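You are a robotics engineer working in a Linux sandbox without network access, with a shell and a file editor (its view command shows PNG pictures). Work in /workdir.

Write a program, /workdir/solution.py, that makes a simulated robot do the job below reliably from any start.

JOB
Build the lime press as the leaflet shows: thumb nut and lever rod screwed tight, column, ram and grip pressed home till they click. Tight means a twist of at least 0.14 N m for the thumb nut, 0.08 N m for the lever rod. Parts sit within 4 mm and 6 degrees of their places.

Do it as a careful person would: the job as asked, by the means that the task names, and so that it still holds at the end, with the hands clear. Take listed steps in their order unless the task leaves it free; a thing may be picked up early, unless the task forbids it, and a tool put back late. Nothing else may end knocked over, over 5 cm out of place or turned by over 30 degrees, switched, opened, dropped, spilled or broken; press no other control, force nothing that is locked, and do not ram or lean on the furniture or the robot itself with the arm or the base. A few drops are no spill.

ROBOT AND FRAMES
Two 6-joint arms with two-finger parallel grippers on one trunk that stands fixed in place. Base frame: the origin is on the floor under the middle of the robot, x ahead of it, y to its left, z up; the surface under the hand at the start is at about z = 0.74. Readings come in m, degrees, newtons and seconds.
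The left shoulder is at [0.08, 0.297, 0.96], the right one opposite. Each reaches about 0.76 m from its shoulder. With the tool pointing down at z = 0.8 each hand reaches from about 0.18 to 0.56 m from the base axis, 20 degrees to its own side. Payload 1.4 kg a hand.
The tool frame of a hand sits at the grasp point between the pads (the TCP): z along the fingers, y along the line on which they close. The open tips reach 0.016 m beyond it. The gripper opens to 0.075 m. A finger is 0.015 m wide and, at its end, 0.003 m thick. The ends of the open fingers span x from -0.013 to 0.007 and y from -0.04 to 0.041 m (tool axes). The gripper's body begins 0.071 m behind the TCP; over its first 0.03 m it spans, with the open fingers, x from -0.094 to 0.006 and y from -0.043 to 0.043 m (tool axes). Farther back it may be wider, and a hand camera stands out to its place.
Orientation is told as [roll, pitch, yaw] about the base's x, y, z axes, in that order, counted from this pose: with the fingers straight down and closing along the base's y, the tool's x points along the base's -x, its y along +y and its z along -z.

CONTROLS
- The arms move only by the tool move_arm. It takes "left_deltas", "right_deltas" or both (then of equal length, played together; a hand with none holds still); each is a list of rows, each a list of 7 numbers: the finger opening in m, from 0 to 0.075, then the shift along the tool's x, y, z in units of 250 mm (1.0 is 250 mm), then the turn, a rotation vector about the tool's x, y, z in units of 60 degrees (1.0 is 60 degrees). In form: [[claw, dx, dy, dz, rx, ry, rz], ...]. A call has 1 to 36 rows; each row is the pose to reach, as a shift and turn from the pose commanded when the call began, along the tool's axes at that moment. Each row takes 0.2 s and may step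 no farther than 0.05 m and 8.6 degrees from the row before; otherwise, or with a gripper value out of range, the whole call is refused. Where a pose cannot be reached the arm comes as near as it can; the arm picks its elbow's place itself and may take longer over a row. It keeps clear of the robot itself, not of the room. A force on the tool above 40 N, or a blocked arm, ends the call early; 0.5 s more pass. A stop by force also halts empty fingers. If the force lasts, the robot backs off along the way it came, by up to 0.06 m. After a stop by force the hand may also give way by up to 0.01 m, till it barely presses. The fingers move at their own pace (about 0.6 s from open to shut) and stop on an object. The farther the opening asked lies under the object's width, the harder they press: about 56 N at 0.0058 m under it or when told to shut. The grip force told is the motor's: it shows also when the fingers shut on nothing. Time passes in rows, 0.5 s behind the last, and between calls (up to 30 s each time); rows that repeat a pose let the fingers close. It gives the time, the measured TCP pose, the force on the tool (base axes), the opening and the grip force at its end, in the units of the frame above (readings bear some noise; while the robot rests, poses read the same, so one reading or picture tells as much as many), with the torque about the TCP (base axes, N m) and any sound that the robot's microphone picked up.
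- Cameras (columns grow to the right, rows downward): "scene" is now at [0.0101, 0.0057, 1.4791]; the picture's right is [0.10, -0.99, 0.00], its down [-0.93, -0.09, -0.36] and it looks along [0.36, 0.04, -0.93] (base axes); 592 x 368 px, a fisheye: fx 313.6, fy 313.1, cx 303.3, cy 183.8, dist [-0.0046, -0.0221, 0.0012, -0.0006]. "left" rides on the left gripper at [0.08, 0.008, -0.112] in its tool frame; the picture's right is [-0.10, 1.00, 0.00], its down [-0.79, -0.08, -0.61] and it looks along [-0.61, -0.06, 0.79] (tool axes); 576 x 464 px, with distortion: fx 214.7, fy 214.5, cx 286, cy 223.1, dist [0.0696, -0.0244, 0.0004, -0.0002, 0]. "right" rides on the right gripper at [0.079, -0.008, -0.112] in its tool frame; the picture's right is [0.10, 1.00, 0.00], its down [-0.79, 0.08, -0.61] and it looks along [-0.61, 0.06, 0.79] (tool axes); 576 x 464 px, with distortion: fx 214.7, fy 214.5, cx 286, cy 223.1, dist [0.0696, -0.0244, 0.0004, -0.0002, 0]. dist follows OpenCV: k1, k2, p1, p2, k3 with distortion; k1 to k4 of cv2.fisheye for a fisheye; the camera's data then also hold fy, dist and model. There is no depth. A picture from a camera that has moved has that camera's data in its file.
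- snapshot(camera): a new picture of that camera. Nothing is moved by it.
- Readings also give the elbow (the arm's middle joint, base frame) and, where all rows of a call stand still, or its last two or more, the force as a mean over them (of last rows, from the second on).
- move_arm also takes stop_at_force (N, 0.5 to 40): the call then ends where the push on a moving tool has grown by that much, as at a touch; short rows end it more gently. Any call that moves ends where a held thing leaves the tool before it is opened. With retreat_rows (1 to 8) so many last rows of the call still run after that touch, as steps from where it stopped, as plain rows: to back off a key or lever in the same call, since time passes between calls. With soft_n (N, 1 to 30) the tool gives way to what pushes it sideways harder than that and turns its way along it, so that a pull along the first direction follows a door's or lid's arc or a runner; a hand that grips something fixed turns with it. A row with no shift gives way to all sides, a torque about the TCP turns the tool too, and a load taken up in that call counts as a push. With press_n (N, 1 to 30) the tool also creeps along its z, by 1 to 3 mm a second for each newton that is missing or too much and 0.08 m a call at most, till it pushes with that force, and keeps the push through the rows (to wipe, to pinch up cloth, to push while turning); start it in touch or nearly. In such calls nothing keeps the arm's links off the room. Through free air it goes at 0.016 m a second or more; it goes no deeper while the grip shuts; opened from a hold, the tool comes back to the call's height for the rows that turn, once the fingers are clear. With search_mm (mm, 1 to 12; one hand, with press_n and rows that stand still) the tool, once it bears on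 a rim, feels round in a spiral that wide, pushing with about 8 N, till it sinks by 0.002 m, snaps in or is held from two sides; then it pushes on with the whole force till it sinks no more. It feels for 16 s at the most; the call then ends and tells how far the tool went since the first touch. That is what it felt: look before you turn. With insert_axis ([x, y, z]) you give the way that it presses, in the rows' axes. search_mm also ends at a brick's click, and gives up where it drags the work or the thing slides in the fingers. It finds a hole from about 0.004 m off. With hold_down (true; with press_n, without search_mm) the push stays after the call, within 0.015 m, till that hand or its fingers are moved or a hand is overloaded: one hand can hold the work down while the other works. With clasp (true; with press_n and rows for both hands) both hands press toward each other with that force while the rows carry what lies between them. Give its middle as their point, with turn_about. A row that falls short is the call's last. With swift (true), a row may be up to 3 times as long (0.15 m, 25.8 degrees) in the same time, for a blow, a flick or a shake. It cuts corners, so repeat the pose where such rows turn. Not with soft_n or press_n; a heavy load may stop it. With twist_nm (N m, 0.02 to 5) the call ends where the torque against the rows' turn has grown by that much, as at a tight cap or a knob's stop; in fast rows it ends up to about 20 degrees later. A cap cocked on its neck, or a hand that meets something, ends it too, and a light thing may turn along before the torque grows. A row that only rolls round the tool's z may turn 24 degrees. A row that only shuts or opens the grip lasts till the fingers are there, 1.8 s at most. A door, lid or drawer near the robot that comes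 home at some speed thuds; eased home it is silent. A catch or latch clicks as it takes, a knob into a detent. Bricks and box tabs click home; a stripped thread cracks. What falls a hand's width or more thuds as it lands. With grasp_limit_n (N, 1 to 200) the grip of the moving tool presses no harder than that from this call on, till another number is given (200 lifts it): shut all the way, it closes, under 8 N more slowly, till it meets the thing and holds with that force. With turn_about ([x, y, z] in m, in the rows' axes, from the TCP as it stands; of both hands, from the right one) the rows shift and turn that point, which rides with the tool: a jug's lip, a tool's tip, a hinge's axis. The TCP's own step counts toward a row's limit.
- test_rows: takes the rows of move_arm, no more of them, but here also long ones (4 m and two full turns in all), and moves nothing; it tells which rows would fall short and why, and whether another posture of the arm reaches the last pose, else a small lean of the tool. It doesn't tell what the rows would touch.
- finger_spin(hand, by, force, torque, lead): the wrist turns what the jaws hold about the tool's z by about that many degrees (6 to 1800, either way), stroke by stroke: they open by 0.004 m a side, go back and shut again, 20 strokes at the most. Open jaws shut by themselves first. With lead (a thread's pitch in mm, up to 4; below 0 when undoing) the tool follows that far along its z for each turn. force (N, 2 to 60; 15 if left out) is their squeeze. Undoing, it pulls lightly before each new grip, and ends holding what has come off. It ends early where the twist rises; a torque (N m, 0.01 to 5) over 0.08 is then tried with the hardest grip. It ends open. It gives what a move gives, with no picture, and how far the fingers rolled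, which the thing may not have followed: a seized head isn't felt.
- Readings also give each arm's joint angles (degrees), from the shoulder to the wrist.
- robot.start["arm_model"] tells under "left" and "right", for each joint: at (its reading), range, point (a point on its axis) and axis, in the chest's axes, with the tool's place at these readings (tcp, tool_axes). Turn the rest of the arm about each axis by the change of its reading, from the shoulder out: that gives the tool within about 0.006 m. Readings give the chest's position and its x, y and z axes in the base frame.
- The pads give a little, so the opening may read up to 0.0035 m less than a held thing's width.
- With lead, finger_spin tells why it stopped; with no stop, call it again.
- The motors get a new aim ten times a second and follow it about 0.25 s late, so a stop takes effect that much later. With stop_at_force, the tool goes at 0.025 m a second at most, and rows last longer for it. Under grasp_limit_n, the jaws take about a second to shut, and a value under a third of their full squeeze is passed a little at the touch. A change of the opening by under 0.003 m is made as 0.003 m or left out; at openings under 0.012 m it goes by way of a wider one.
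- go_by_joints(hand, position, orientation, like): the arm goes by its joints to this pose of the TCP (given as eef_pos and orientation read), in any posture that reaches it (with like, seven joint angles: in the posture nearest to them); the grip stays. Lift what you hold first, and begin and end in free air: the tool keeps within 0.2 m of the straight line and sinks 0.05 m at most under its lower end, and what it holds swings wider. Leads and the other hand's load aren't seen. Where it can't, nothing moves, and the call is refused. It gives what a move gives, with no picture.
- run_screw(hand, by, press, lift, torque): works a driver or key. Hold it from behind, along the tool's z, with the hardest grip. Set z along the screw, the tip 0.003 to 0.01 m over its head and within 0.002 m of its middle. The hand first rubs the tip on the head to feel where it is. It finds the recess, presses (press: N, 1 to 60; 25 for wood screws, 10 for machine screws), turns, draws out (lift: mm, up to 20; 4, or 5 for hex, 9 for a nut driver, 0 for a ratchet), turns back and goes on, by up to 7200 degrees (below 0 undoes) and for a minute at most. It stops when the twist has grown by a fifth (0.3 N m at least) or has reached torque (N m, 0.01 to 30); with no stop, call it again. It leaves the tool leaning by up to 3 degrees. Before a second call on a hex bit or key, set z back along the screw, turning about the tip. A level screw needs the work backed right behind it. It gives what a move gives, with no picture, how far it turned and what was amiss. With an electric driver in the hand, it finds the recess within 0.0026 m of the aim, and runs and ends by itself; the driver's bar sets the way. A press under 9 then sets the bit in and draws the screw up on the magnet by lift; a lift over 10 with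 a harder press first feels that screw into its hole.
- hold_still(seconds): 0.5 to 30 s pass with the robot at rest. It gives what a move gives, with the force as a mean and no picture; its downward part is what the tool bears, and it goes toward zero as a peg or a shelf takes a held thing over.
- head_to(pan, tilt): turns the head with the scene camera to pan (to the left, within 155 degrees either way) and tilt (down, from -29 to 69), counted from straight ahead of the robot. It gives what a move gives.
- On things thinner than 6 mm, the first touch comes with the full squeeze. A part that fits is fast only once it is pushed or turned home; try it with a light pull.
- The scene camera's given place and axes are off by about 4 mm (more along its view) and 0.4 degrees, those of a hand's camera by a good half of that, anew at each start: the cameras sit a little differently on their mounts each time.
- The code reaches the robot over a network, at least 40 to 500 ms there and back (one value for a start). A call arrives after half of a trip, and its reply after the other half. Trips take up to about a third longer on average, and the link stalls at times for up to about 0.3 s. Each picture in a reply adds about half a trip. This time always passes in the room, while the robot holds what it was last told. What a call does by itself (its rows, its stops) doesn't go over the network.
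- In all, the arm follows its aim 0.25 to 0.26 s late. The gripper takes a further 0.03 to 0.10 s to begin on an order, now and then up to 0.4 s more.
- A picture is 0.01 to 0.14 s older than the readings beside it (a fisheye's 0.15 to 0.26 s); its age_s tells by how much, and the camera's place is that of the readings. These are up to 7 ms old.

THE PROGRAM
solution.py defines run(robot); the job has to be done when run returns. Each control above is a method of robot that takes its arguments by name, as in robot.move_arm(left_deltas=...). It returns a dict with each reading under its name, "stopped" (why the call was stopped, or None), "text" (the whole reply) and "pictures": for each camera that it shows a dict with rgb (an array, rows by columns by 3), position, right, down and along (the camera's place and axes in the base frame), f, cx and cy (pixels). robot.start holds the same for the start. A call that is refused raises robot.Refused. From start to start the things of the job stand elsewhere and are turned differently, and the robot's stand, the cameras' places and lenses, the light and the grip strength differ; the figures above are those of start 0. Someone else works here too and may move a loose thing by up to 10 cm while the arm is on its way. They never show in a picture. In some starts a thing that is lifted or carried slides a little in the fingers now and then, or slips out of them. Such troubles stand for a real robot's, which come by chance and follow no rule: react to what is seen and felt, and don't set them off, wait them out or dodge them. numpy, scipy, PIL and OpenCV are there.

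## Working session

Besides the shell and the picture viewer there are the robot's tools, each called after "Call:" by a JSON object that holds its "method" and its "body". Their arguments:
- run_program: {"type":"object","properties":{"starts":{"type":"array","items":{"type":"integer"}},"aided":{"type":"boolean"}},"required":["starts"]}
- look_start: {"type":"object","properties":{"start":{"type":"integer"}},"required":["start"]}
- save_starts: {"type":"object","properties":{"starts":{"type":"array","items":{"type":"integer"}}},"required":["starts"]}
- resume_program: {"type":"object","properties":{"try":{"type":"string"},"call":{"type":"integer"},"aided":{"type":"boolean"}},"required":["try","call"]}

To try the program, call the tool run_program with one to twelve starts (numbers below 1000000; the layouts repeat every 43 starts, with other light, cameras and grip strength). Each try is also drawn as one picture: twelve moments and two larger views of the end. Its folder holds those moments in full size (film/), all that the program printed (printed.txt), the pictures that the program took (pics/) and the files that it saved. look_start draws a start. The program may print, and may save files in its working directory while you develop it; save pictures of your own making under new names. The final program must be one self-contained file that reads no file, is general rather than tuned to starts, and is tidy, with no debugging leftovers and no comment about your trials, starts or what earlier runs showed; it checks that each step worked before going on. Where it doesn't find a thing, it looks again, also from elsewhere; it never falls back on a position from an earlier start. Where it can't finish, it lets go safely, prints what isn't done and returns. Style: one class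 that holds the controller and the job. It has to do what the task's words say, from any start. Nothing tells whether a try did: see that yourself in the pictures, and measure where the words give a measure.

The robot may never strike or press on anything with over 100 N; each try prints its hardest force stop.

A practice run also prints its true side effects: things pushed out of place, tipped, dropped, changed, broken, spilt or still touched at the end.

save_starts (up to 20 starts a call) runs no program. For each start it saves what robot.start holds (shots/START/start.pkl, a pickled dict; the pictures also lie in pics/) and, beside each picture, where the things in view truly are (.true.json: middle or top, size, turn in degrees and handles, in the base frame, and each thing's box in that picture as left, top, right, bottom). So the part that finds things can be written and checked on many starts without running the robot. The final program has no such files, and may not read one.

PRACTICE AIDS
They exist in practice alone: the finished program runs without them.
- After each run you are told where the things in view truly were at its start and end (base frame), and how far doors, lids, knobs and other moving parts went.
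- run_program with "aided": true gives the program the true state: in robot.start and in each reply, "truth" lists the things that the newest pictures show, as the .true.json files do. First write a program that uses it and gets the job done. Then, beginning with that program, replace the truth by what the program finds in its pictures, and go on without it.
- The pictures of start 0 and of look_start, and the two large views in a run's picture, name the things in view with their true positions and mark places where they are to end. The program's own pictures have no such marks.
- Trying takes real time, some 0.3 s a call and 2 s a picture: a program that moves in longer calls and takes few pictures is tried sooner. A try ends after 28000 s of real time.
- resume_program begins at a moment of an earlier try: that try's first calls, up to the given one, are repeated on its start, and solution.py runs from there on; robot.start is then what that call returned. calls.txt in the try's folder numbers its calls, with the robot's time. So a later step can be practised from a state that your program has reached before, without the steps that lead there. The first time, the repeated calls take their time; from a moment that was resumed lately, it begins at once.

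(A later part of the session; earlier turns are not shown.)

```bash
cd /workdir; grep -v " fit " runs/020_start0/log.txt | cut -c1-200; tail -5 runs/020_start0/printed.txt
```

```text
--- sleeve right (0, 45, 0) score 3.8 stop None cpu 0.1 t 738.4
   load 412  est [1.2 -1.7 93.5 -0.1 0.7 -0.5] true ('[1.0 -2.0 93.0]', 'yaw', 0.0, 'tilt', 0)
   probe (3 calls) [-0.2 1.0 65.2 0.1 0.5 0.4] F [-1.5, -1.9, 0.1] w 0.0252
check {'sleeve': np.float64(0.7013569718586568)} [0.2 0.1 0.3 -0.3 0.2 -0.0] ('[0.0 0.0 0.0]', 'yaw', 0.0, 'tilt', 1)
== state sleeve 423 t 808.0
('[2.0 1.0 1.2]', 'yaw', 195.0, 'tilt', 10)
--- gear head left (1, 0, 0) score 4.4 stop [403.5 158.5 740.0 0.0 0.0 12.0] cpu 1.4 t 808.0
--- gear head right (1, 25, 0) score 5.8 stop None cpu 0.1 t 855.6
   load 459  est [-1.4 -2.0 50.2 0.1 0.3 0.5] true ('[-1.0 -1.0 51.0]', 'yaw', 1.0, 'tilt', 0)
   probe (8 calls) [1.5 0.7 26.4 -0.3 0.3 -0.2] F [1.0, -0.3, 0.6] w 0.0277
check {'gear head': np.float64(0.6265577998312548)} [0.4 -0.2 -0.1 0.5 -1.7 0.2] ('[-0.0 0.0 -1.0]', 'yaw', 0.0, 'tilt', 2)
== state gearhead 473 t 916.5
('[2.0 1.0 1.2]', 'yaw', 195.0, 'tilt', 11)
--- ram right (0, 25, 0) score 5.4 stop None cpu 0.2 t 916.5
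   load 490  est [-2.8 -3.8 62.0 -0.3 0.0 0.3] true ('[-4.0 -4.0 59.0]', 'yaw', 107.0, 'tilt', 2)
== state ramhover 490 t 959.5
   probe (11 calls) [-0.8 -1.5 49.0 -0.4 0.2 -0.0] F [-1.6, -2.6, -1.4] w 0.0172
   in [-0.8 -1.5 49.0 -0.4 0.2 -0.0] F [-1.6, -2.6, -1.4] w 0.0172 ('[-2.0 -1.0 47.0]', 'yaw', 106.0, 'tilt', 1)
   down 35 [-0.6 -1.2 37.3 -0.2 0.0 -0.0] F [2.8, 2.6, 0.7] w 0.0172 ('[-2.0 -1.0 35.0]', 'yaw', 106.0, 'tilt', 1)
   down 20 [-0.5 -2.0 21.9 -0.1 -0.1 -0.1] F [2.2, 3.2, -0.4] w 0.0172 ('[-1.0 -1.0 19.0]', 'yaw', 106.0, 'tilt', 2)
   down 12 [-0.5 -1.4 13.0 -0.2 0.2 -0.2] F [0.2, -0.4, 3.9] w 0.0172 ('[-1.0 -1.0 11.0]', 'yaw', 106.0, 'tilt', 1)
   down 6 [0.8 0.2 12.7 -0.0 -0.1 -0.1] F [0.8, 1.5, 7.5] w 0.0172 ('[0.0 0.0 11.0]', 'yaw', 106.0, 'tilt', 1)
== state ramdown 510 t 983.4
   press 9 [0.3 -0.4 12.3 0.0 -0.3 0.1] F [-2.2, -0.9, 4.5] w 0.0169
   press 14 [-1.3 -1.6 11.2 -0.3 0.1 0.1] F [-2.5, -1.3, 8.9] w 0.0169
   press 19 [-2.5 -2.5 10.5 -0.5 0.5 0.1] F [0.9, -0.5, 13.9] w 0.0169
   press 24 [-3.8 -3.4 8.8 -0.8 0.8 0.0] F [0.2, -0.3, 19.1] w 0.0169
   press 30 [-5.7 -4.9 3.6 -1.4 1.6 0.0] F [0.7, 1.1, 23.7] w 0.0169
   press 0 [1.0 -0.2 13.1 -0.1 -0.2 -0.0] F [-1.7, -2.1, -0.5] w 0.0169
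False
   clicked [1.0 -0.2 13.1 -0.1 -0.2 -0.0] F [-1.7, -2.1, -0.5] w 0.0169 ('[0.0 0.0 11.0]', 'yaw', 106.0, 'tilt', 1)
check {'ram': np.float64(0.27742696112815457)} [-0.2 0.3 0.8 -0.7 -0.9 -0.0] ('[0.0 0.0 11.0]', 'yaw', 106.0, 'tilt', 1)
== state ram 522 t 1000.0
('[2.0 1.0 0.2]', 'yaw', 195.0, 'tilt', 11)
--- rod right (0, 25, 0) score 4.5 stop None cpu 0.2 t 1000.0
   load 539  est [-0.7 -3.0 37.4 0.6 -0.8 -0.0] true ('[-3.0 -3.0 33.7]', 'yaw', 105.0, 'tilt', 2)
== state rodhover 539 t 1047.1
   probe (8 calls) [-0.3 -0.4 19.3 -0.4 0.5 0.0] F [0.3, -0.7, 0.6] w 0.0151
   in [-0.3 -0.4 19.3 -0.4 0.5 0.0] F [0.3, -0.7, 0.6] w 0.0151 ('[-1.0 0.0 15.7]', 'yaw', 105.0, 'tilt', 1)
   down 16 [0.5 -0.0 13.8 -0.3 0.3 0.2] F [2.9, 0.9, 0.5] w 0.0151 ('[-1.0 1.0 9.7]', 'yaw', 106.0, 'tilt', 1)
   down 10 [0.0 -0.1 13.3 -0.1 -0.1 0.2] F [2.6, 1.2, 4.3] w 0.0151 ('[-1.0 0.0 9.7]', 'yaw', 106.0, 'tilt', 1)
== state rodin 552 t 1062.7
```

```bash
cd /workdir && ls && ls src dev && wc -l src/* dev/devbot.py && cat dev/build.sh
```

```text
__pycache__
dev
pics
runs
shots
solution.py
src
start0
tmp
dev:
build.sh
core.py
devbot.py
e1.py
e2.py
e3.py
e4.py
e5.py
e6.py
e7.py
geo.py
k1.py
k2.py
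k3.py
k4.py
k5.py
k6.py
k7.py
kin.py
lathe.py
lib0.py
m2.py
m3.py
m_base.py
m_base2.py
m_hold.py
m_parts.py
metro.py
p1.py
p2.py
p3.py
t1.py
t2.py
t3.py
t4.py
t5.py
t6.py
v1.py
v2.py
v3.py
v4.py
v5.py
v6.py
v7.py
viz.py
x1.py
x10.py
x2.py
x3.py
x4.py
x5.py
x6.py
x7.py
x8.py
x9.py

src:
a_geo.py
b_shapes.py
c_vision.py
d_job.py
e_job.py
  179 src/a_geo.py
  226 src/b_shapes.py
  188 src/c_vision.py
  440 src/d_job.py
  334 src/e_job.py
  107 dev/devbot.py
 1474 total
#!/bin/bash
# build.sh experiment.py [state.pkl]
cd /workdir; cat src/[a-z]_*.py dev/devbot.py > solution.py
if [ -n "$2" ]; then n=$(basename $2 .pkl | sed 's/.*_//'); echo "BLOB='$(base64 -w0 $2)'; CALL=$n" >> solution.py; else echo "BLOB=None" >> solution.py; fi
cat $1 >> solution.py; python3 -m py_compile solution.py
```

```bash
cd /workdir && cat src/a_geo.py src/b_shapes.py
```

```text
"""Builds the lime press with two soft arms, guided by the head and hand cameras.

Poses are 4 x 4 matrices in metres; shapes are written in millimetres. A part's
origin is the middle of its underside, and its x points from the cup to the column.
"""
import functools
import itertools
from types import SimpleNamespace as Record

import cv2
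import numpy as np
from scipy.linalg import block_diag
from scipy.ndimage import gaussian_filter1d, maximum_filter1d, uniform_filter1d
from scipy.spatial import cKDTree
from scipy.spatial.transform import Rotation

MM = 0.001
DEG = np.pi / 180
TABLE = 0.74
UP = np.array([0.0, 0.0, 1.0])
HANDS = ("left", "right")


# ------------------------------------------------------------------ poses

def rotation(v):
    """Matrix of a rotation vector."""
    return cv2.Rodrigues(np.array(v, float))[0]


def pose(xyz=(0, 0, 0), rot=None):
    T = np.eye(4)
    T[:3, 3] = xyz
    if rot is not None:
        T[:3, :3] = rot
    return T


def upright(x, y, z, yaw=0.0):
    return pose((x, y, z), rotation((0, 0, yaw)))


def twist(v):
    return pose(v[:3], rotation(v[3:]))


def untwist(T):
    return np.r_[T[:3, 3], Rotation.from_matrix(T[:3, :3]).as_rotvec()]


def inv(T):
    return pose(-T[:3, :3].T @ T[:3, 3], T[:3, :3].T)


def apply(T, points):
    return np.asarray(points) @ T[:3, :3].T + T[:3, 3]


def shifted(T, step):
    return pose(T[:3, 3] + step, T[:3, :3])


def adjoint(T):
    """Carries a twist from the frame of T into the frame that T is given in."""
    R = T[:3, :3]
    return np.block([[R, np.cross(T[:3, 3], R.T).T], [np.zeros((3, 3)), R]])


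def yaw_of(T):
    return np.arctan2(T[1, 0] - T[0, 1], T[0, 0] + T[1, 1])


def tilt_of(T):
    return np.arccos(np.clip(T[2, 2], -1, 1))


def level(T):
    return upright(*T[:3, 3], yaw_of(T))


def wrap(angle, period=2 * np.pi):
    return (angle + period / 2) % period - period / 2


def norm(v):
    return np.linalg.norm(v, axis=-1)


def spread(mm, deg):
    """Covariance of a twist from its standard deviations."""
    return np.diag(np.r_[np.ones(3) * mm * MM, np.ones(3) * deg * DEG] ** 2)


def carried(cov, T):
    """A covariance of twists of the frame T, in the frame that T is given in."""
    return adjoint(T) @ cov @ adjoint(T).T


def nudged(T, frame, step):
    """A pose moved along with a twist of another frame."""
    return frame @ twist(step) @ inv(frame) @ T


def tool_pose(point, azimuth, pitch):
    """The tool at a point, leaning by pitch from straight down toward azimuth."""
    return pose(point, rotation((0, 0, azimuth)) @ rotation((0, np.pi - pitch, 0)))


# ------------------------------------------------------------------ the arm

AXES = (2, 1, 1, 1, 0, 2)
LINKS = np.array([(20, 0, 0), (0, 0, 264), (-60, 0, 245), (0, 0, 74), (0, 0, 0), (44, 0, 166.3)]) * MM
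LOW = np.array([-145, -88, 2, -88, -88, -118]) * DEG
HIGH = np.array([145, 118, 175, 88, 88, 118]) * DEG
STIFFNESS = np.array([80.0, 80, 80, 10, 10, 10])
MASSES = np.array([0.0, 1.2, 1.0, 0.5, 0.4, 0.6])


def chain(q):
    """Frames of the six joints and of the tool, seen from the shoulder; q may hold many postures."""
    q = np.asarray(q)
    frames = np.zeros(q.shape[:-1] + (7, 4, 4))
    T = np.eye(4)
    for j, axis in enumerate(AXES):
        a, b = (axis + 1) % 3, (axis + 2) % 3
        turn = np.zeros(q.shape[:-1] + (4, 4)) + np.eye(4)
        turn[..., a, a] = turn[..., b, b] = np.cos(q[..., j])
        turn[..., b, a] = np.sin(q[..., j])
        turn[..., a, b] = -turn[..., b, a]
        frames[..., j, :, :] = T = T @ turn
        T = T @ pose(LINKS[j])
    frames[..., 6, :, :] = T
    return frames


def joint_axes(frames):
    return np.stack([frames[..., j, :3, axis] for j, axis in enumerate(AXES)], -2)


def jacobian(q):
    frames = chain(q)
    axes = joint_axes(frames)
    return np.vstack([np.cross(axes, frames[6, :3, 3] - frames[:6, :3, 3]).T, axes.T])


def weight_torque(q):
    """What the arm's own weight does to each joint."""
    frames = chain(q)
    points = frames[..., :3, 3]
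    middles = (points[..., :6, :] + points[..., 1:, :]) / 2
    beyond = np.triu(np.ones((6, 6))) * MASSES
    lever = beyond @ middles - beyond.sum(1)[:, None] * points[..., :6, :]
    return (np.cross(lever, -9.81 * UP) * joint_axes(frames)).sum(-1)


def posture(T):
    """Joint angles (elbow up) for tool poses seen from the shoulder; NaN where out of reach."""
    R = T[..., :3, :3]
    wrist = T[..., :3, 3] - R @ LINKS[5]
    swing = np.arctan2(wrist[..., 1], wrist[..., 0])
    c, s = np.cos(swing)[..., None], np.sin(swing)[..., None]
    out, across = c * R[..., 0, :] + s * R[..., 1, :], c * R[..., 1, :] - s * R[..., 0, :]
    lean = np.pi + np.arctan2(-out[..., 2], -R[..., 2, 2])
    x = norm(wrist[..., :2]) - LINKS[0, 0] - LINKS[3, 2] * np.sin(lean)
    z = wrist[..., 2] - LINKS[3, 2] * np.cos(lean)
    upper, fore = norm(LINKS[1]), norm(LINKS[2])
    cosine = (x * x + z * z - upper ** 2 - fore ** 2) / (2 * upper * fore)
    bend = np.arccos(np.where(np.abs(cosine) <= 1, cosine, np.nan))
    shoulder = np.arctan2(x, z) - np.arctan2(fore * np.sin(bend), upper + fore * np.cos(bend))
    elbow = bend - np.arctan2(LINKS[2, 0], LINKS[2, 2])
    return np.stack([swing, shoulder, elbow, lean - shoulder - elbow,
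                     -np.arcsin(np.clip(across[..., 2], -1, 1)), np.arctan2(across[..., 0], across[..., 1])], -1)


def leeway(q):
    """Angle left to the nearest joint end, a stretched elbow or a wrist over the shoulder."""
    room = np.minimum(q - LOW, HIGH - q).min(-1)
    wrist = norm(chain(np.nan_to_num(q))[..., 5, :2, 3])
    return np.nan_to_num(np.minimum(np.minimum(room, q[..., 2] - 24 * DEG), (wrist - 0.07) * 5), nan=-1)


# ------------------------------------------------------------------ shapes
# An edge is sampled as rows of point and direction. A solid is a box or a cone:
# (is round, x, y, half length, half width, bottom, top, narrowing per height).

def line(a, b):
    a, b = np.array(a, float), np.array(b, float)
    count = max(2, int(norm(b - a) / 2) - 1)
    steps = np.arange(1, count + 1)[:, None] / (count + 1)
    return np.hstack([a + steps * (b - a), np.tile((b - a) / norm(b - a), (count, 1))])


def circle(r, z, x=0, y=0, first=0, last=360):
    count = max(4, int((last - first) * DEG * r / 2))
    a = (first + (last - first) * (np.arange(count) + 0.5) / count) * DEG
    return np.stack([x + r * np.cos(a), y + r * np.sin(a), z + 0 * a, -np.sin(a), np.cos(a), 0 * a], 1)


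def rectangle(hx, hy, z, x=0, y=0, r=0):
    edges = [line((x + s * (hx - r), y + s * hy, z), (x - s * (hx - r), y + s * hy, z)) for s in (1, -1)]
    edges += [line((x + s * hx, y - s * (hy - r), z), (x + s * hx, y + s * (hy - r), z)) for s in (1, -1)]
    if r:
        edges += [circle(r, z, x + a * (hx - r), y + b * (hy - r), 90 * k, 90 * k + 90)
                  for k, (a, b) in enumerate(((1, 1), (-1, 1), (-1, -1), (1, -1)))]
    return np.vstack(edges)


def square(half, z, x=0, y=0):
    return rectangle(half, half, z, x, y)


def corners(half, z0, z1, x=0, top=None):
    top = top or half
    return np.vstack([line((x + a * half, b * half, z0), (x + a * top, b * top, z1))
                      for a in (-1, 1) for b in (-1, 1)])


def box(hx, hy, z0, z1, x=0, y=0, taper=0):
    return (0, x, y, hx, hy, z0, z1, taper / (z1 - z0))


def cone(r0, r1, z0, z1, x=0, y=0):
    return (1, x, y, r0, r0, z0, z1, (r0 - r1) / (z1 - z0))


def turned(*profile):
    """Cones along a profile of (radius, height)."""
    return [cone(r0, r1, z0, z1) for (r0, z0), (r1, z1) in zip(profile, profile[1:]) if z1 > z0]


def shape(solids, edges, fillet=None):
    """A fillet is (centre line, radius) of a rounded upper edge, which shows only as an outline."""
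    solids = np.array(solids, float) * [1, MM, MM, MM, MM, MM, MM, 1]
    low = np.c_[solids[:, 1:3] - solids[:, 3:5], solids[:, 5]].min(0)
    high = np.c_[solids[:, 1:3] + solids[:, 3:5], solids[:, 6]].max(0)
    return Record(solids=solids, edges=np.vstack(edges) * [MM, MM, MM, 1, 1, 1], fillet=fillet,
                  middle=(low + high) / 2, size=high - low, skin=skin(solids))


def skin(solids):
    """Points on the surface of solids."""
    points = []
    for is_round, x, y, hx, hy, z0, z1, taper in solids:
        for z in np.linspace(z0, z1, 2 + int((z1 - z0) / 0.02)):
            less = taper * (z - z0)
            count = 8 + 8 * int(max(hx, hy) / 0.016)
            a = np.arange(count) * 2 * np.pi / count
            ring = np.c_[np.cos(a), np.sin(a)]
            ring = ring if is_round else ring / np.abs(ring).max(1)[:, None]
            points.append(np.c_[ring * (hx - less, hy - less) + (x, y), np.full(count, z)])
    return np.vstack(points)


def distance(solids, points):
    """Distance of points from the nearest solid, negative inside."""
    is_round, x, y, hx, hy, z0, z1, taper = solids.T
    dx, dy, z = np.abs(points[..., :1] - x), np.abs(points[..., 1:2] - y), points[..., 2:]
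    less = taper * (np.clip(z, z0, z1) - z0)
    a = np.where(is_round, np.hypot(dx, dy), dx) - hx + less
    b = np.where(is_round, -1, dy - hy + less)
    c = np.maximum(z0 - z, z - z1)
    outside = np.sqrt(np.maximum(a, 0) ** 2 + np.maximum(b, 0) ** 2 + np.maximum(c, 0) ** 2)
    return (outside + np.minimum(np.maximum(np.maximum(a, b), c), 0)).min(-1)


def hidden(solids, points, eye, grow=-0.25 * MM):
    """Which points have a solid between them and the eye."""
    ray = eye - points + 1e-12
    result = np.zeros(len(points), bool)
    for is_round, x, y, hx, hy, z0, z1, taper in solids:
        a, b = (z0 - grow - points[:, 2]) / ray[:, 2], (z1 + grow - points[:, 2]) / ray[:, 2]
        enter, leave = np.maximum(np.minimum(a, b), 0), np.minimum(np.maximum(a, b), 1)
        px, py = points[:, 0] - x, points[:, 1] - y
        less, rate = taper * (points[:, 2] - z0) - grow, taper * ray[:, 2]
        if is_round:
            r = hx - less
            A = ray[:, 0] ** 2 + ray[:, 1] ** 2 - rate ** 2 + 1e-15
            B = px * ray[:, 0] + py * ray[:, 1] + r * rate
            t = np.array([enter, leave, np.clip(-B / A, enter, np.maximum(enter, leave))])
            result |= (enter < leave) & (((A * t + 2 * B) * t + px ** 2 + py ** 2 - r ** 2).min(0) < 0)
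            continue
        for p, d, half in ((px, ray[:, 0], hx), (-px, -ray[:, 0], hx), (py, ray[:, 1], hy), (-py, -ray[:, 1], hy)):
            t = (half - less - p) / (d + rate)
            leave = np.where(d + rate > 0, np.minimum(leave, t), leave)
            enter = np.where(d + rate < 0, np.maximum(enter, t), enter)
        result |= enter < leave
    return result


def contours(form, eye):
    """The edges of a shape and its outlines from this eye, without those that it hides itself."""
    edges = [form.edges]
    for is_round, x, y, r, _, z0, z1, taper in form.solids:
        cosine = (r - taper * (eye[2] - z0)) / (np.hypot(eye[0] - x, eye[1] - y) + 1e-9)
        if is_round and abs(cosine) < 1 and z1 - z0 > 2.5 * MM:
            for a in np.arctan2(eye[1] - y, eye[0] - x) + np.array([-1, 1]) * np.arccos(cosine):
                ends = [((x + radius * np.cos(a)) / MM, (y + radius * np.sin(a)) / MM, z / MM)
                        for radius, z in ((r, z0), (r - taper * (z1 - z0), z1))]
                edges.append(line(*ends) * [MM, MM, MM, 1, 1, 1])
    if form.fillet:
        middle, along = form.fillet[0][:, :3] * MM, form.fillet[0][:, 3:]
        normal = np.cross(along, eye - middle)
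        normal *= np.sign(normal[:, 2:]) / norm(normal)[:, None]
        outward = (normal * np.cross(along, UP)).sum(1) > 0
        edges.append(np.hstack([middle + form.fillet[1] * MM * normal, along])[outward])
    edges = np.vstack(edges)
    return edges[~hidden(form.solids, edges[:, :3], eye)]


SHAPES = {
    "base": shape(
        [box(59, 63, 0, 19), box(83, 39, 0, 19), box(77, 57, 0, 19), box(18.5, 18.5, 20, 47.2, 50, taper=2.7),
         cone(28.4, 28.4, 20, 26.2, -25)],
        [square(18.5, 20, 50), square(15.8, 47.6, 50), square(9.6, 47.3, 50), corners(18.5, 20, 47.6, 50, 15.8),
         circle(28.4, 26.2, -25), circle(25, 26.2, -25), circle(28.4, 20, -25)],
        fillet=(rectangle(80.9, 60.9, 16.5, r=22.5), 3.5)),
    "holder": shape(
        [box(105, 34, 0, 14), box(14.8, 14.8, 14, 54, -72), cone(22, 22, 14, 36, -6),
         cone(9.7, 9.7, 14, 40, 48), cone(9.7, 9.7, 14, 36, 88)],
        [rectangle(108, 36, 14, r=8), rectangle(108, 36, 0, r=8), square(14.8, 54, -72), square(14.8, 14, -72),
         corners(14.8, 14, 54, -72), circle(22, 14, -6), circle(9.7, 40, 48), circle(9.7, 14, 48),
         circle(9.7, 36, 88), circle(9.7, 14, 88)]),
    "column": shape(
        [box(9, 9, 0, 184), box(13, 13, 72, 80), cone(4, 4, 184, 198)],
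        [corners(9, 2, 72), corners(9, 80, 182), square(9, 1), square(13, 72), square(13, 80), corners(13, 72, 80),
         square(9, 183), circle(3.3, 198)]),
    "cup": shape(
        turned((24, 0), (25.7, 54)),
        [circle(25.7, 53.9), circle(24, 0.1)]),
    "ring arm": shape(
        [box(16, 16, 0, 34), box(15, 11, 0, 9, -30), cone(33, 33, 0, 9, -75)],
        [square(16, 34), square(16, 0), square(9.5, 34), corners(16, 0, 34), circle(26.6, 9, -75)]
        + [circle(33, z, -75, 0, 20, 340) for z in (0, 9)]
        + [line((-44, y, z), (-16, y, z)) for y in (-11, 11) for z in (0, 9)]),
    "funnel": shape(
        turned((4.8, 0), (4.8, 7.2), (25, 17.1), (25, 28), (28.1, 28), (28.1, 40)),
        [circle(27.5, 40), circle(28.1, 28), circle(25, 17.1), circle(4.8, 0)]),
    "strainer": shape(
        turned((25, 0), (25, 5.5), (28.4, 5.5), (28.4, 17), (11.5, 17), (3, 25)),
        [circle(28, 17), circle(28.4, 5.5), circle(25, 0)]),
    "dome": shape(
        turned((22.8, 0), (23.2, 10), (22.4, 18), (18.6, 24), (13.5, 28.5), (9.4, 28.5), (9.4, 40)),
        [circle(22.8, 0), circle(9.3, 40), circle(6.4, 40), circle(9.4, 28.6)]),
    "sleeve": shape(
        [box(13, 13, 0, 38)],
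        [square(13, 38), square(13, 0), square(10, 38), corners(13, 0, 38)]),
    "gear head": shape(
        [box(15.7, 15.7, 0, 32), box(30, 12.7, 2.3, 31, -45), cone(14, 14, 0, 32, -75),
         box(12, 12, 2.7, 10.2, -40, -26), cone(11, 11, 10.2, 30, -40, -26)],
        [square(15.7, 32), square(15.7, 0), square(9.3, 32), corners(15.7, 0, 32), circle(5, 31, -75),
         circle(11, 30, -40, -26), circle(4.5, 29, -40, -26), square(12, 2.7, -40, -26), square(12, 10.2, -40, -26)]
        + [circle(14, z, -75, 0, 65, 295) for z in (0, 32)]
        + [line((-69, y, z), (-16, y, z)) for y in (-12.7, 12.7) for z in (2.3, 31)]),
    "nut": shape(
        turned((9.1, 0), (9.1, 3.6), (13.5, 3.6), (13.5, 14.8), (11.1, 17.4)),
        [circle(9.1, 0), circle(13.5, 3.6), circle(13.5, 14.8), circle(11.1, 17.4)]),
    "ram": shape(
        turned((5, 0), (5, 72.5), (9, 72.5), (9, 84), (7, 86)),
        [circle(9, 72.5), circle(7, 86), circle(4.5, 0)]),
    "rod": shape(
        turned((4, 0), (4, 24.7), (8, 24.7), (8, 56), (4.9, 56), (4.9, 98)),
        [circle(8, 24.7), circle(8, 56), circle(4, 98), circle(3.5, 0)]),
    "grip": shape(
        turned((10.5, 0), (12.5, 50), (9.5, 54)),
        [circle(10.5, 0), circle(9.5, 54)]),
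}

# A finger in slices across the tool's z: (z, least x, thickness); its flat side lies at x = 6.
FINGER = np.array([(16, -5, 3.5), (8, -10, 5.2), (0, -17, 6.5), (-10, -26.4, 8.5), (-20, -36, 12.8),
                   (-30, -49, 16.9), (-38, -62, 21), (-45, -110, 25), (-58, -110, 25)]) * MM
HAND_BOXES = np.array([[(-96, -44, -100), (6, 44, -64)], [(-75, -31, -195), (-13, 31, -100)]]) * MM


def finger_outline(opening):
    """The fingertips as the hand's own camera sees them, in the tool frame."""
    edges = []
    for side in (-1, 1):
        y = side * opening / 2 / MM
        outer = [(6, y + side * thick, z) for z, _, thick in FINGER[:6] / MM]
        inner = [(least, y + side * max(0, -z) * 0.075, z) for z, least, _ in FINGER[:5] / MM]
        edges += [line(a, b) for path in (outer, inner) for a, b in zip(path, path[1:])]
        edges.append(line((6, y, 17.9), (6, y + 3 * side, 17.9)))
    return shape([box(31, 31, -195, -100, -44)], edges)


def finger_slices(opening):
    """Corner points of both fingers, by finger and slice."""
    return np.array([[[(x, side * (opening / 2 + t), z) for x in (least, 6 * MM) for t in (0, thick)]
                      for z, least, thick in FINGER] for side in (-1, 1)])


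@functools.lru_cache(None)
def hand_balls(opening):
    """The hand as balls (x, y, z, radius) in the tool frame."""
    balls = []
    for side, z in itertools.product((-1, 1), np.r_[15, 10, 5, 0, -6, -12, -19, -26, -33, -40, -51] * MM):
        least, thick = (np.interp(-z, -FINGER[:, 0], FINGER[:, k]) for k in (1, 2))
        r = min(thick / 2, 7 * MM)
        for x in np.linspace(least + r, 6 * MM - r, 2 + int(-least / (r + 8 * MM))):
            balls += [(x, side * (opening / 2 + y), z, r) for y in {r, thick - r}]
    for x, y in itertools.product(np.linspace(-79, -9, 5), np.linspace(-27, 27, 4)):
        balls.append((x * MM, y * MM, -0.081, 0.019))
    balls += [(-0.044, 0, z, 0.034) for z in (-0.11, -0.14, -0.17)]
    balls += [(x, 0, -0.12, 0.008) for x in np.arange(0, 0.07, 0.012)] + [(0.088, 0, -0.12, 0.022)]
    return np.array(balls)
```

```bash
cd /workdir && cat src/c_vision.py
```

```text
# ------------------------------------------------------------------ pictures

def project(view, points):
    """Pixels of points given in the camera's frame."""
    depth = np.maximum(points[..., 2], 1e-3)
    x, y, d = points[..., 0] / depth, points[..., 1] / depth, view.dist
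    r2 = x * x + y * y + 1e-18
    if view.fisheye:
        t = np.arctan(np.sqrt(r2))
        scale = t * np.polyval([*d[::-1], 1], t * t) / np.sqrt(r2)
        u, v = x * scale, y * scale
    else:
        r2 = np.minimum(r2, 3.2)
        scale = 1 + r2 * (d[0] + r2 * (d[1] + r2 * d[4]))
        u = x * scale + 2 * d[2] * x * y + d[3] * (r2 + 2 * x * x)
        v = y * scale + d[2] * (r2 + 2 * y * y) + 2 * d[3] * x * y
    return np.stack([u, v], -1) * view.focal + view.centre


def make_view(picture):
    rgb = np.ascontiguousarray(picture["rgb"][..., :3])
    red, green, blue = cv2.split(cv2.GaussianBlur(rgb.astype(np.float32), (0, 0), 0.5))
    axes = Rotation.from_matrix(np.array([picture["right"], picture["down"], picture["along"]]).T)
    return Record(rgb=rgb, tones=np.dstack([(red + green + blue) / 3, 1.5 * (green - red), red - blue]),
                  focal=np.array([picture["f"], picture["fy"]]), centre=np.array([picture["cx"], picture["cy"]]),
                  dist=picture["dist"], fisheye=picture["model"] == "fisheye",
                  pose=pose(picture["position"], axes.as_matrix()),
                  free=cv2.copyMakeBorder(np.ones((rgb.shape[0] - 8, rgb.shape[1] - 8), np.uint8), 4, 4, 4, 4, 0))


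def block_out(view, points, grow=2):
    """Marks what a convex body, given by its corners in the world, covers in the picture."""
    points = apply(inv(view.pose), points)
    steps = np.linspace(0, 1, 4)[:, None, None, None]
    points = (points[:, None] * steps + points[None] * (1 - steps)).reshape(-1, 3)
    points = points[points[:, 2] > 0.3 * norm(points)]
    if len(points) > 2:
        hull = cv2.convexHull(project(view, points).round().astype(np.int32))
        cv2.fillConvexPoly(view.free, hull, 0)
        cv2.polylines(view.free, [hull], True, 0, 2 * grow)


def block_out_hand(view, tool, opening):
    for finger in finger_slices(opening):
        for k in range(len(finger) - 1):
            block_out(view, apply(tool, finger[k:k + 2].reshape(-1, 3)))
    for ends in HAND_BOXES:
        block_out(view, apply(tool, list(itertools.product(*ends.T))))


def is_free(view, points):
    """Whether points in the camera's frame show in the picture, with no hand before them."""
    u, v = project(view, points).round().astype(int).T
    rows, columns = view.free.shape
    return (points[:, 2] > 0.02) & (view.free[np.clip(v, 0, rows - 1), np.clip(u, 0, columns - 1)] > 0)


def visible_edges(view, bodies, others=()):
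    """World rows of point and direction on the edges of (shape, pose) bodies that the view should show."""
    eye, found = view.pose[:3, 3], []
    for form, T in bodies:
        edges = contours(form, apply(inv(T), eye))
        edges = np.hstack([apply(T, edges[:, :3]), edges[:, 3:] @ T[:3, :3].T])
        edges = edges[is_free(view, apply(inv(view.pose), edges[:, :3]))]
        for other, place in (*bodies, *others):
            if other is not form:
                back = inv(place)
                edges = edges[~hidden(other.solids, apply(back, edges[:, :3]), apply(back, eye))]
        found.append(edges)
    return np.vstack(found)


def edge_profiles(view, edges, frame, reach):
    """For each edge point: the contrast at offsets across it, and its pixels of travel per twist of frame."""
    to_camera = inv(view.pose)
    points = apply(to_camera, edges[:, :3])
    pixels = project(view, points)
    slope = np.stack([project(view, points + 1e-5 * axis) - pixels for axis in to_camera[:3, :3].T], -1) / 1e-5
    along = (slope @ edges[:, 3:, None])[..., 0]
    along /= norm(along)[:, None] + 1e-9
    across = along[:, ::-1] * [1, -1]
    pull = (across[:, None] @ slope)[:, 0]
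    travel = np.hstack([pull @ frame[:3, :3], np.cross(edges[:, :3] - frame[:3, 3], pull) @ frame[:3, :3]])
    offsets = np.arange(-2 * reach - 1, 2 * reach + 2) / 2
    tones = 0
    for step in (-1, 0, 1):
        at = (pixels[:, None] + across[:, None] * offsets[:, None] + along[:, None] * step).astype(np.float32)
        tones = tones + cv2.remap(view.tones, at, None, cv2.INTER_CUBIC, borderMode=cv2.BORDER_REPLICATE) / 3
    light = uniform_filter1d(tones[..., 0], 9, axis=1)[:, 1:-1] + 20
    return offsets[1:-1], norm(tones[:, 2:] - tones[:, :-2]) / light, travel


def search_twist(offsets, contrast, travel, cov):
    """The twist that lays most edge points on contrast, found by narrowing down random trials."""
    random = np.random.default_rng(0)
    strength, rows = contrast / (contrast + 0.05), np.arange(len(travel))
    mean, root, rarity = np.zeros(6), np.linalg.cholesky(cov), np.linalg.inv(cov)
    for blur in offsets[-1] * np.array([0.3, 0.2, 0.14, 0.1, 0.07, 0.05, 0.03]) + 0.4:
        smooth = gaussian_filter1d(maximum_filter1d(strength, int(blur) + 1, axis=1), blur, axis=1)
        trials = mean + random.standard_normal((1500, 6)) @ root.T
        at = np.clip((2 * (trials @ travel.T - offsets[0]) + 0.5).astype(int), 0, len(offsets) - 1)
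        score = smooth[rows, at].mean(1) - 0.002 * (trials @ rarity * trials).sum(1)
        best = trials[np.argsort(-score)[:70]]
        mean, root = best.mean(0), np.linalg.cholesky(1.5 * np.cov(best.T) + 1e-6 * cov)
    return mean


def fit(view, bodies, frame, cov, others=()):
    """Lays the edges of (shape, pose) bodies on the picture's, moving them together by a twist of frame.

    cov is what is believed of that twist beforehand. The result holds the twist, the information that
    the picture gives about it, the share of the edges that was found, and how many were looked for.
    """
    step, rarity = np.zeros(6), np.linalg.inv(cov)
    result = Record(step=step, info=np.zeros((6, 6)), share=0.0, count=0)
    reach, searches = 24, 0
    for window in (0, 0, 3, 2, 2):
        moved = frame @ twist(step)
        edges = visible_edges(view, [(form, moved @ inv(frame) @ T) for form, T in bodies], others)
        if len(edges) < 12:
            return result
        edges = edges[::1 + len(edges) // 500]
        offsets, contrast, travel = edge_profiles(view, edges, moved, window or reach)
        if not window:
            left = cov * (0.1 if searches else 1)
            doubt = np.sqrt(np.percentile((travel @ left * travel).sum(1), 90))
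            if doubt > 0.8:
                keep = np.abs(offsets) <= 3 * doubt + 2
                step = step + search_twist(offsets[keep], contrast[:, keep], travel, left)
            reach, searches = int(min(24, doubt + 4)), searches + 1
            continue
        before, here, after = contrast[:, :-2], contrast[:, 1:-1], contrast[:, 2:]
        peaks = here * (here >= before) * (here > after) * np.exp(-(offsets[1:-1] / window) ** 2)
        k, rows = peaks.argmax(1), np.arange(len(edges))
        a, b, c = before[rows, k], here[rows, k], after[rows, k]
        gap = offsets[1:-1][k] + 0.5 * np.clip(0.5 * (a - c) / (a - 2 * b + c - 1e-9), -0.5, 0.5)
        trust = (peaks[rows, k] > 0) * (b > 0.015) * b / (b + 0.04)
        change = np.zeros(6)
        for _ in range(6):
            weight = trust / (1 + ((gap - travel @ change) / (0.25 * window)) ** 2)
            scaled = travel.T * weight / 0.4 ** 2 / max(3, len(edges) / 40)
            info = scaled @ travel
            change = np.linalg.solve(info + rarity, scaled @ gap - rarity @ step)
        step = step + change
    return Record(step=step, info=info, share=weight.mean(), count=len(edges))


# ------------------------------------------------------------------ the table from above

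CELL = 0.002
AREA = np.array([(0.1, -0.62), (0.95, 0.72)])


def from_above(view, height):
    """The picture laid on a level plane over the table (rows along x, columns along y), and what of it shows."""
    x, y = np.meshgrid(*(np.arange(a, b, CELL) for a, b in AREA.T), indexing="ij")
    at = project(view, apply(inv(view.pose), np.dstack([x, y, np.full_like(x, TABLE + height)]))).astype(np.float32)
    return (cv2.remap(view.rgb, at, None, cv2.INTER_LINEAR).astype(np.float32),
            cv2.remap(view.free, at, None, cv2.INTER_NEAREST) > 0)


def is_green(rgb):
    return rgb[..., 1] > 1.17 * np.maximum(rgb[..., 0], rgb[..., 2]) + 2


def blobs(mask):
    """The table positions of the cells of each connected patch."""
    count, labels = cv2.connectedComponents(mask.astype(np.uint8))
    return [np.argwhere(labels == k) * CELL + AREA[0] for k in range(1, count)]


def find_base(view):
    """The base is the one large green plate; gives its pose, or None."""
    rgb, shown = from_above(view, 0.018)
    green = cv2.morphologyEx((is_green(rgb) & shown).astype(np.uint8), cv2.MORPH_CLOSE, np.ones((7, 7)))
    best = Record(share=0.3, pose=None)
    for cells in blobs(cv2.morphologyEx(green, cv2.MORPH_OPEN, np.ones((25, 25)))):
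        if not 0.015 < len(cells) * CELL ** 2 < 0.028:
            continue
        long_side = np.linalg.eigh(np.cov(cells.T))[1][:, 1]
        for sense in (1, -1):
            T = upright(*cells.mean(0), TABLE, np.arctan2(sense * long_side[1], sense * long_side[0]))
            seen = fit(view, [(SHAPES["base"], T)], T, spread(np.array([5, 5, 0.01]), np.array([0.01, 0.01, 4])))
            if seen.share > best.share:
                best = Record(share=seen.share, pose=level(T @ twist(seen.step)))
    return best.pose
```

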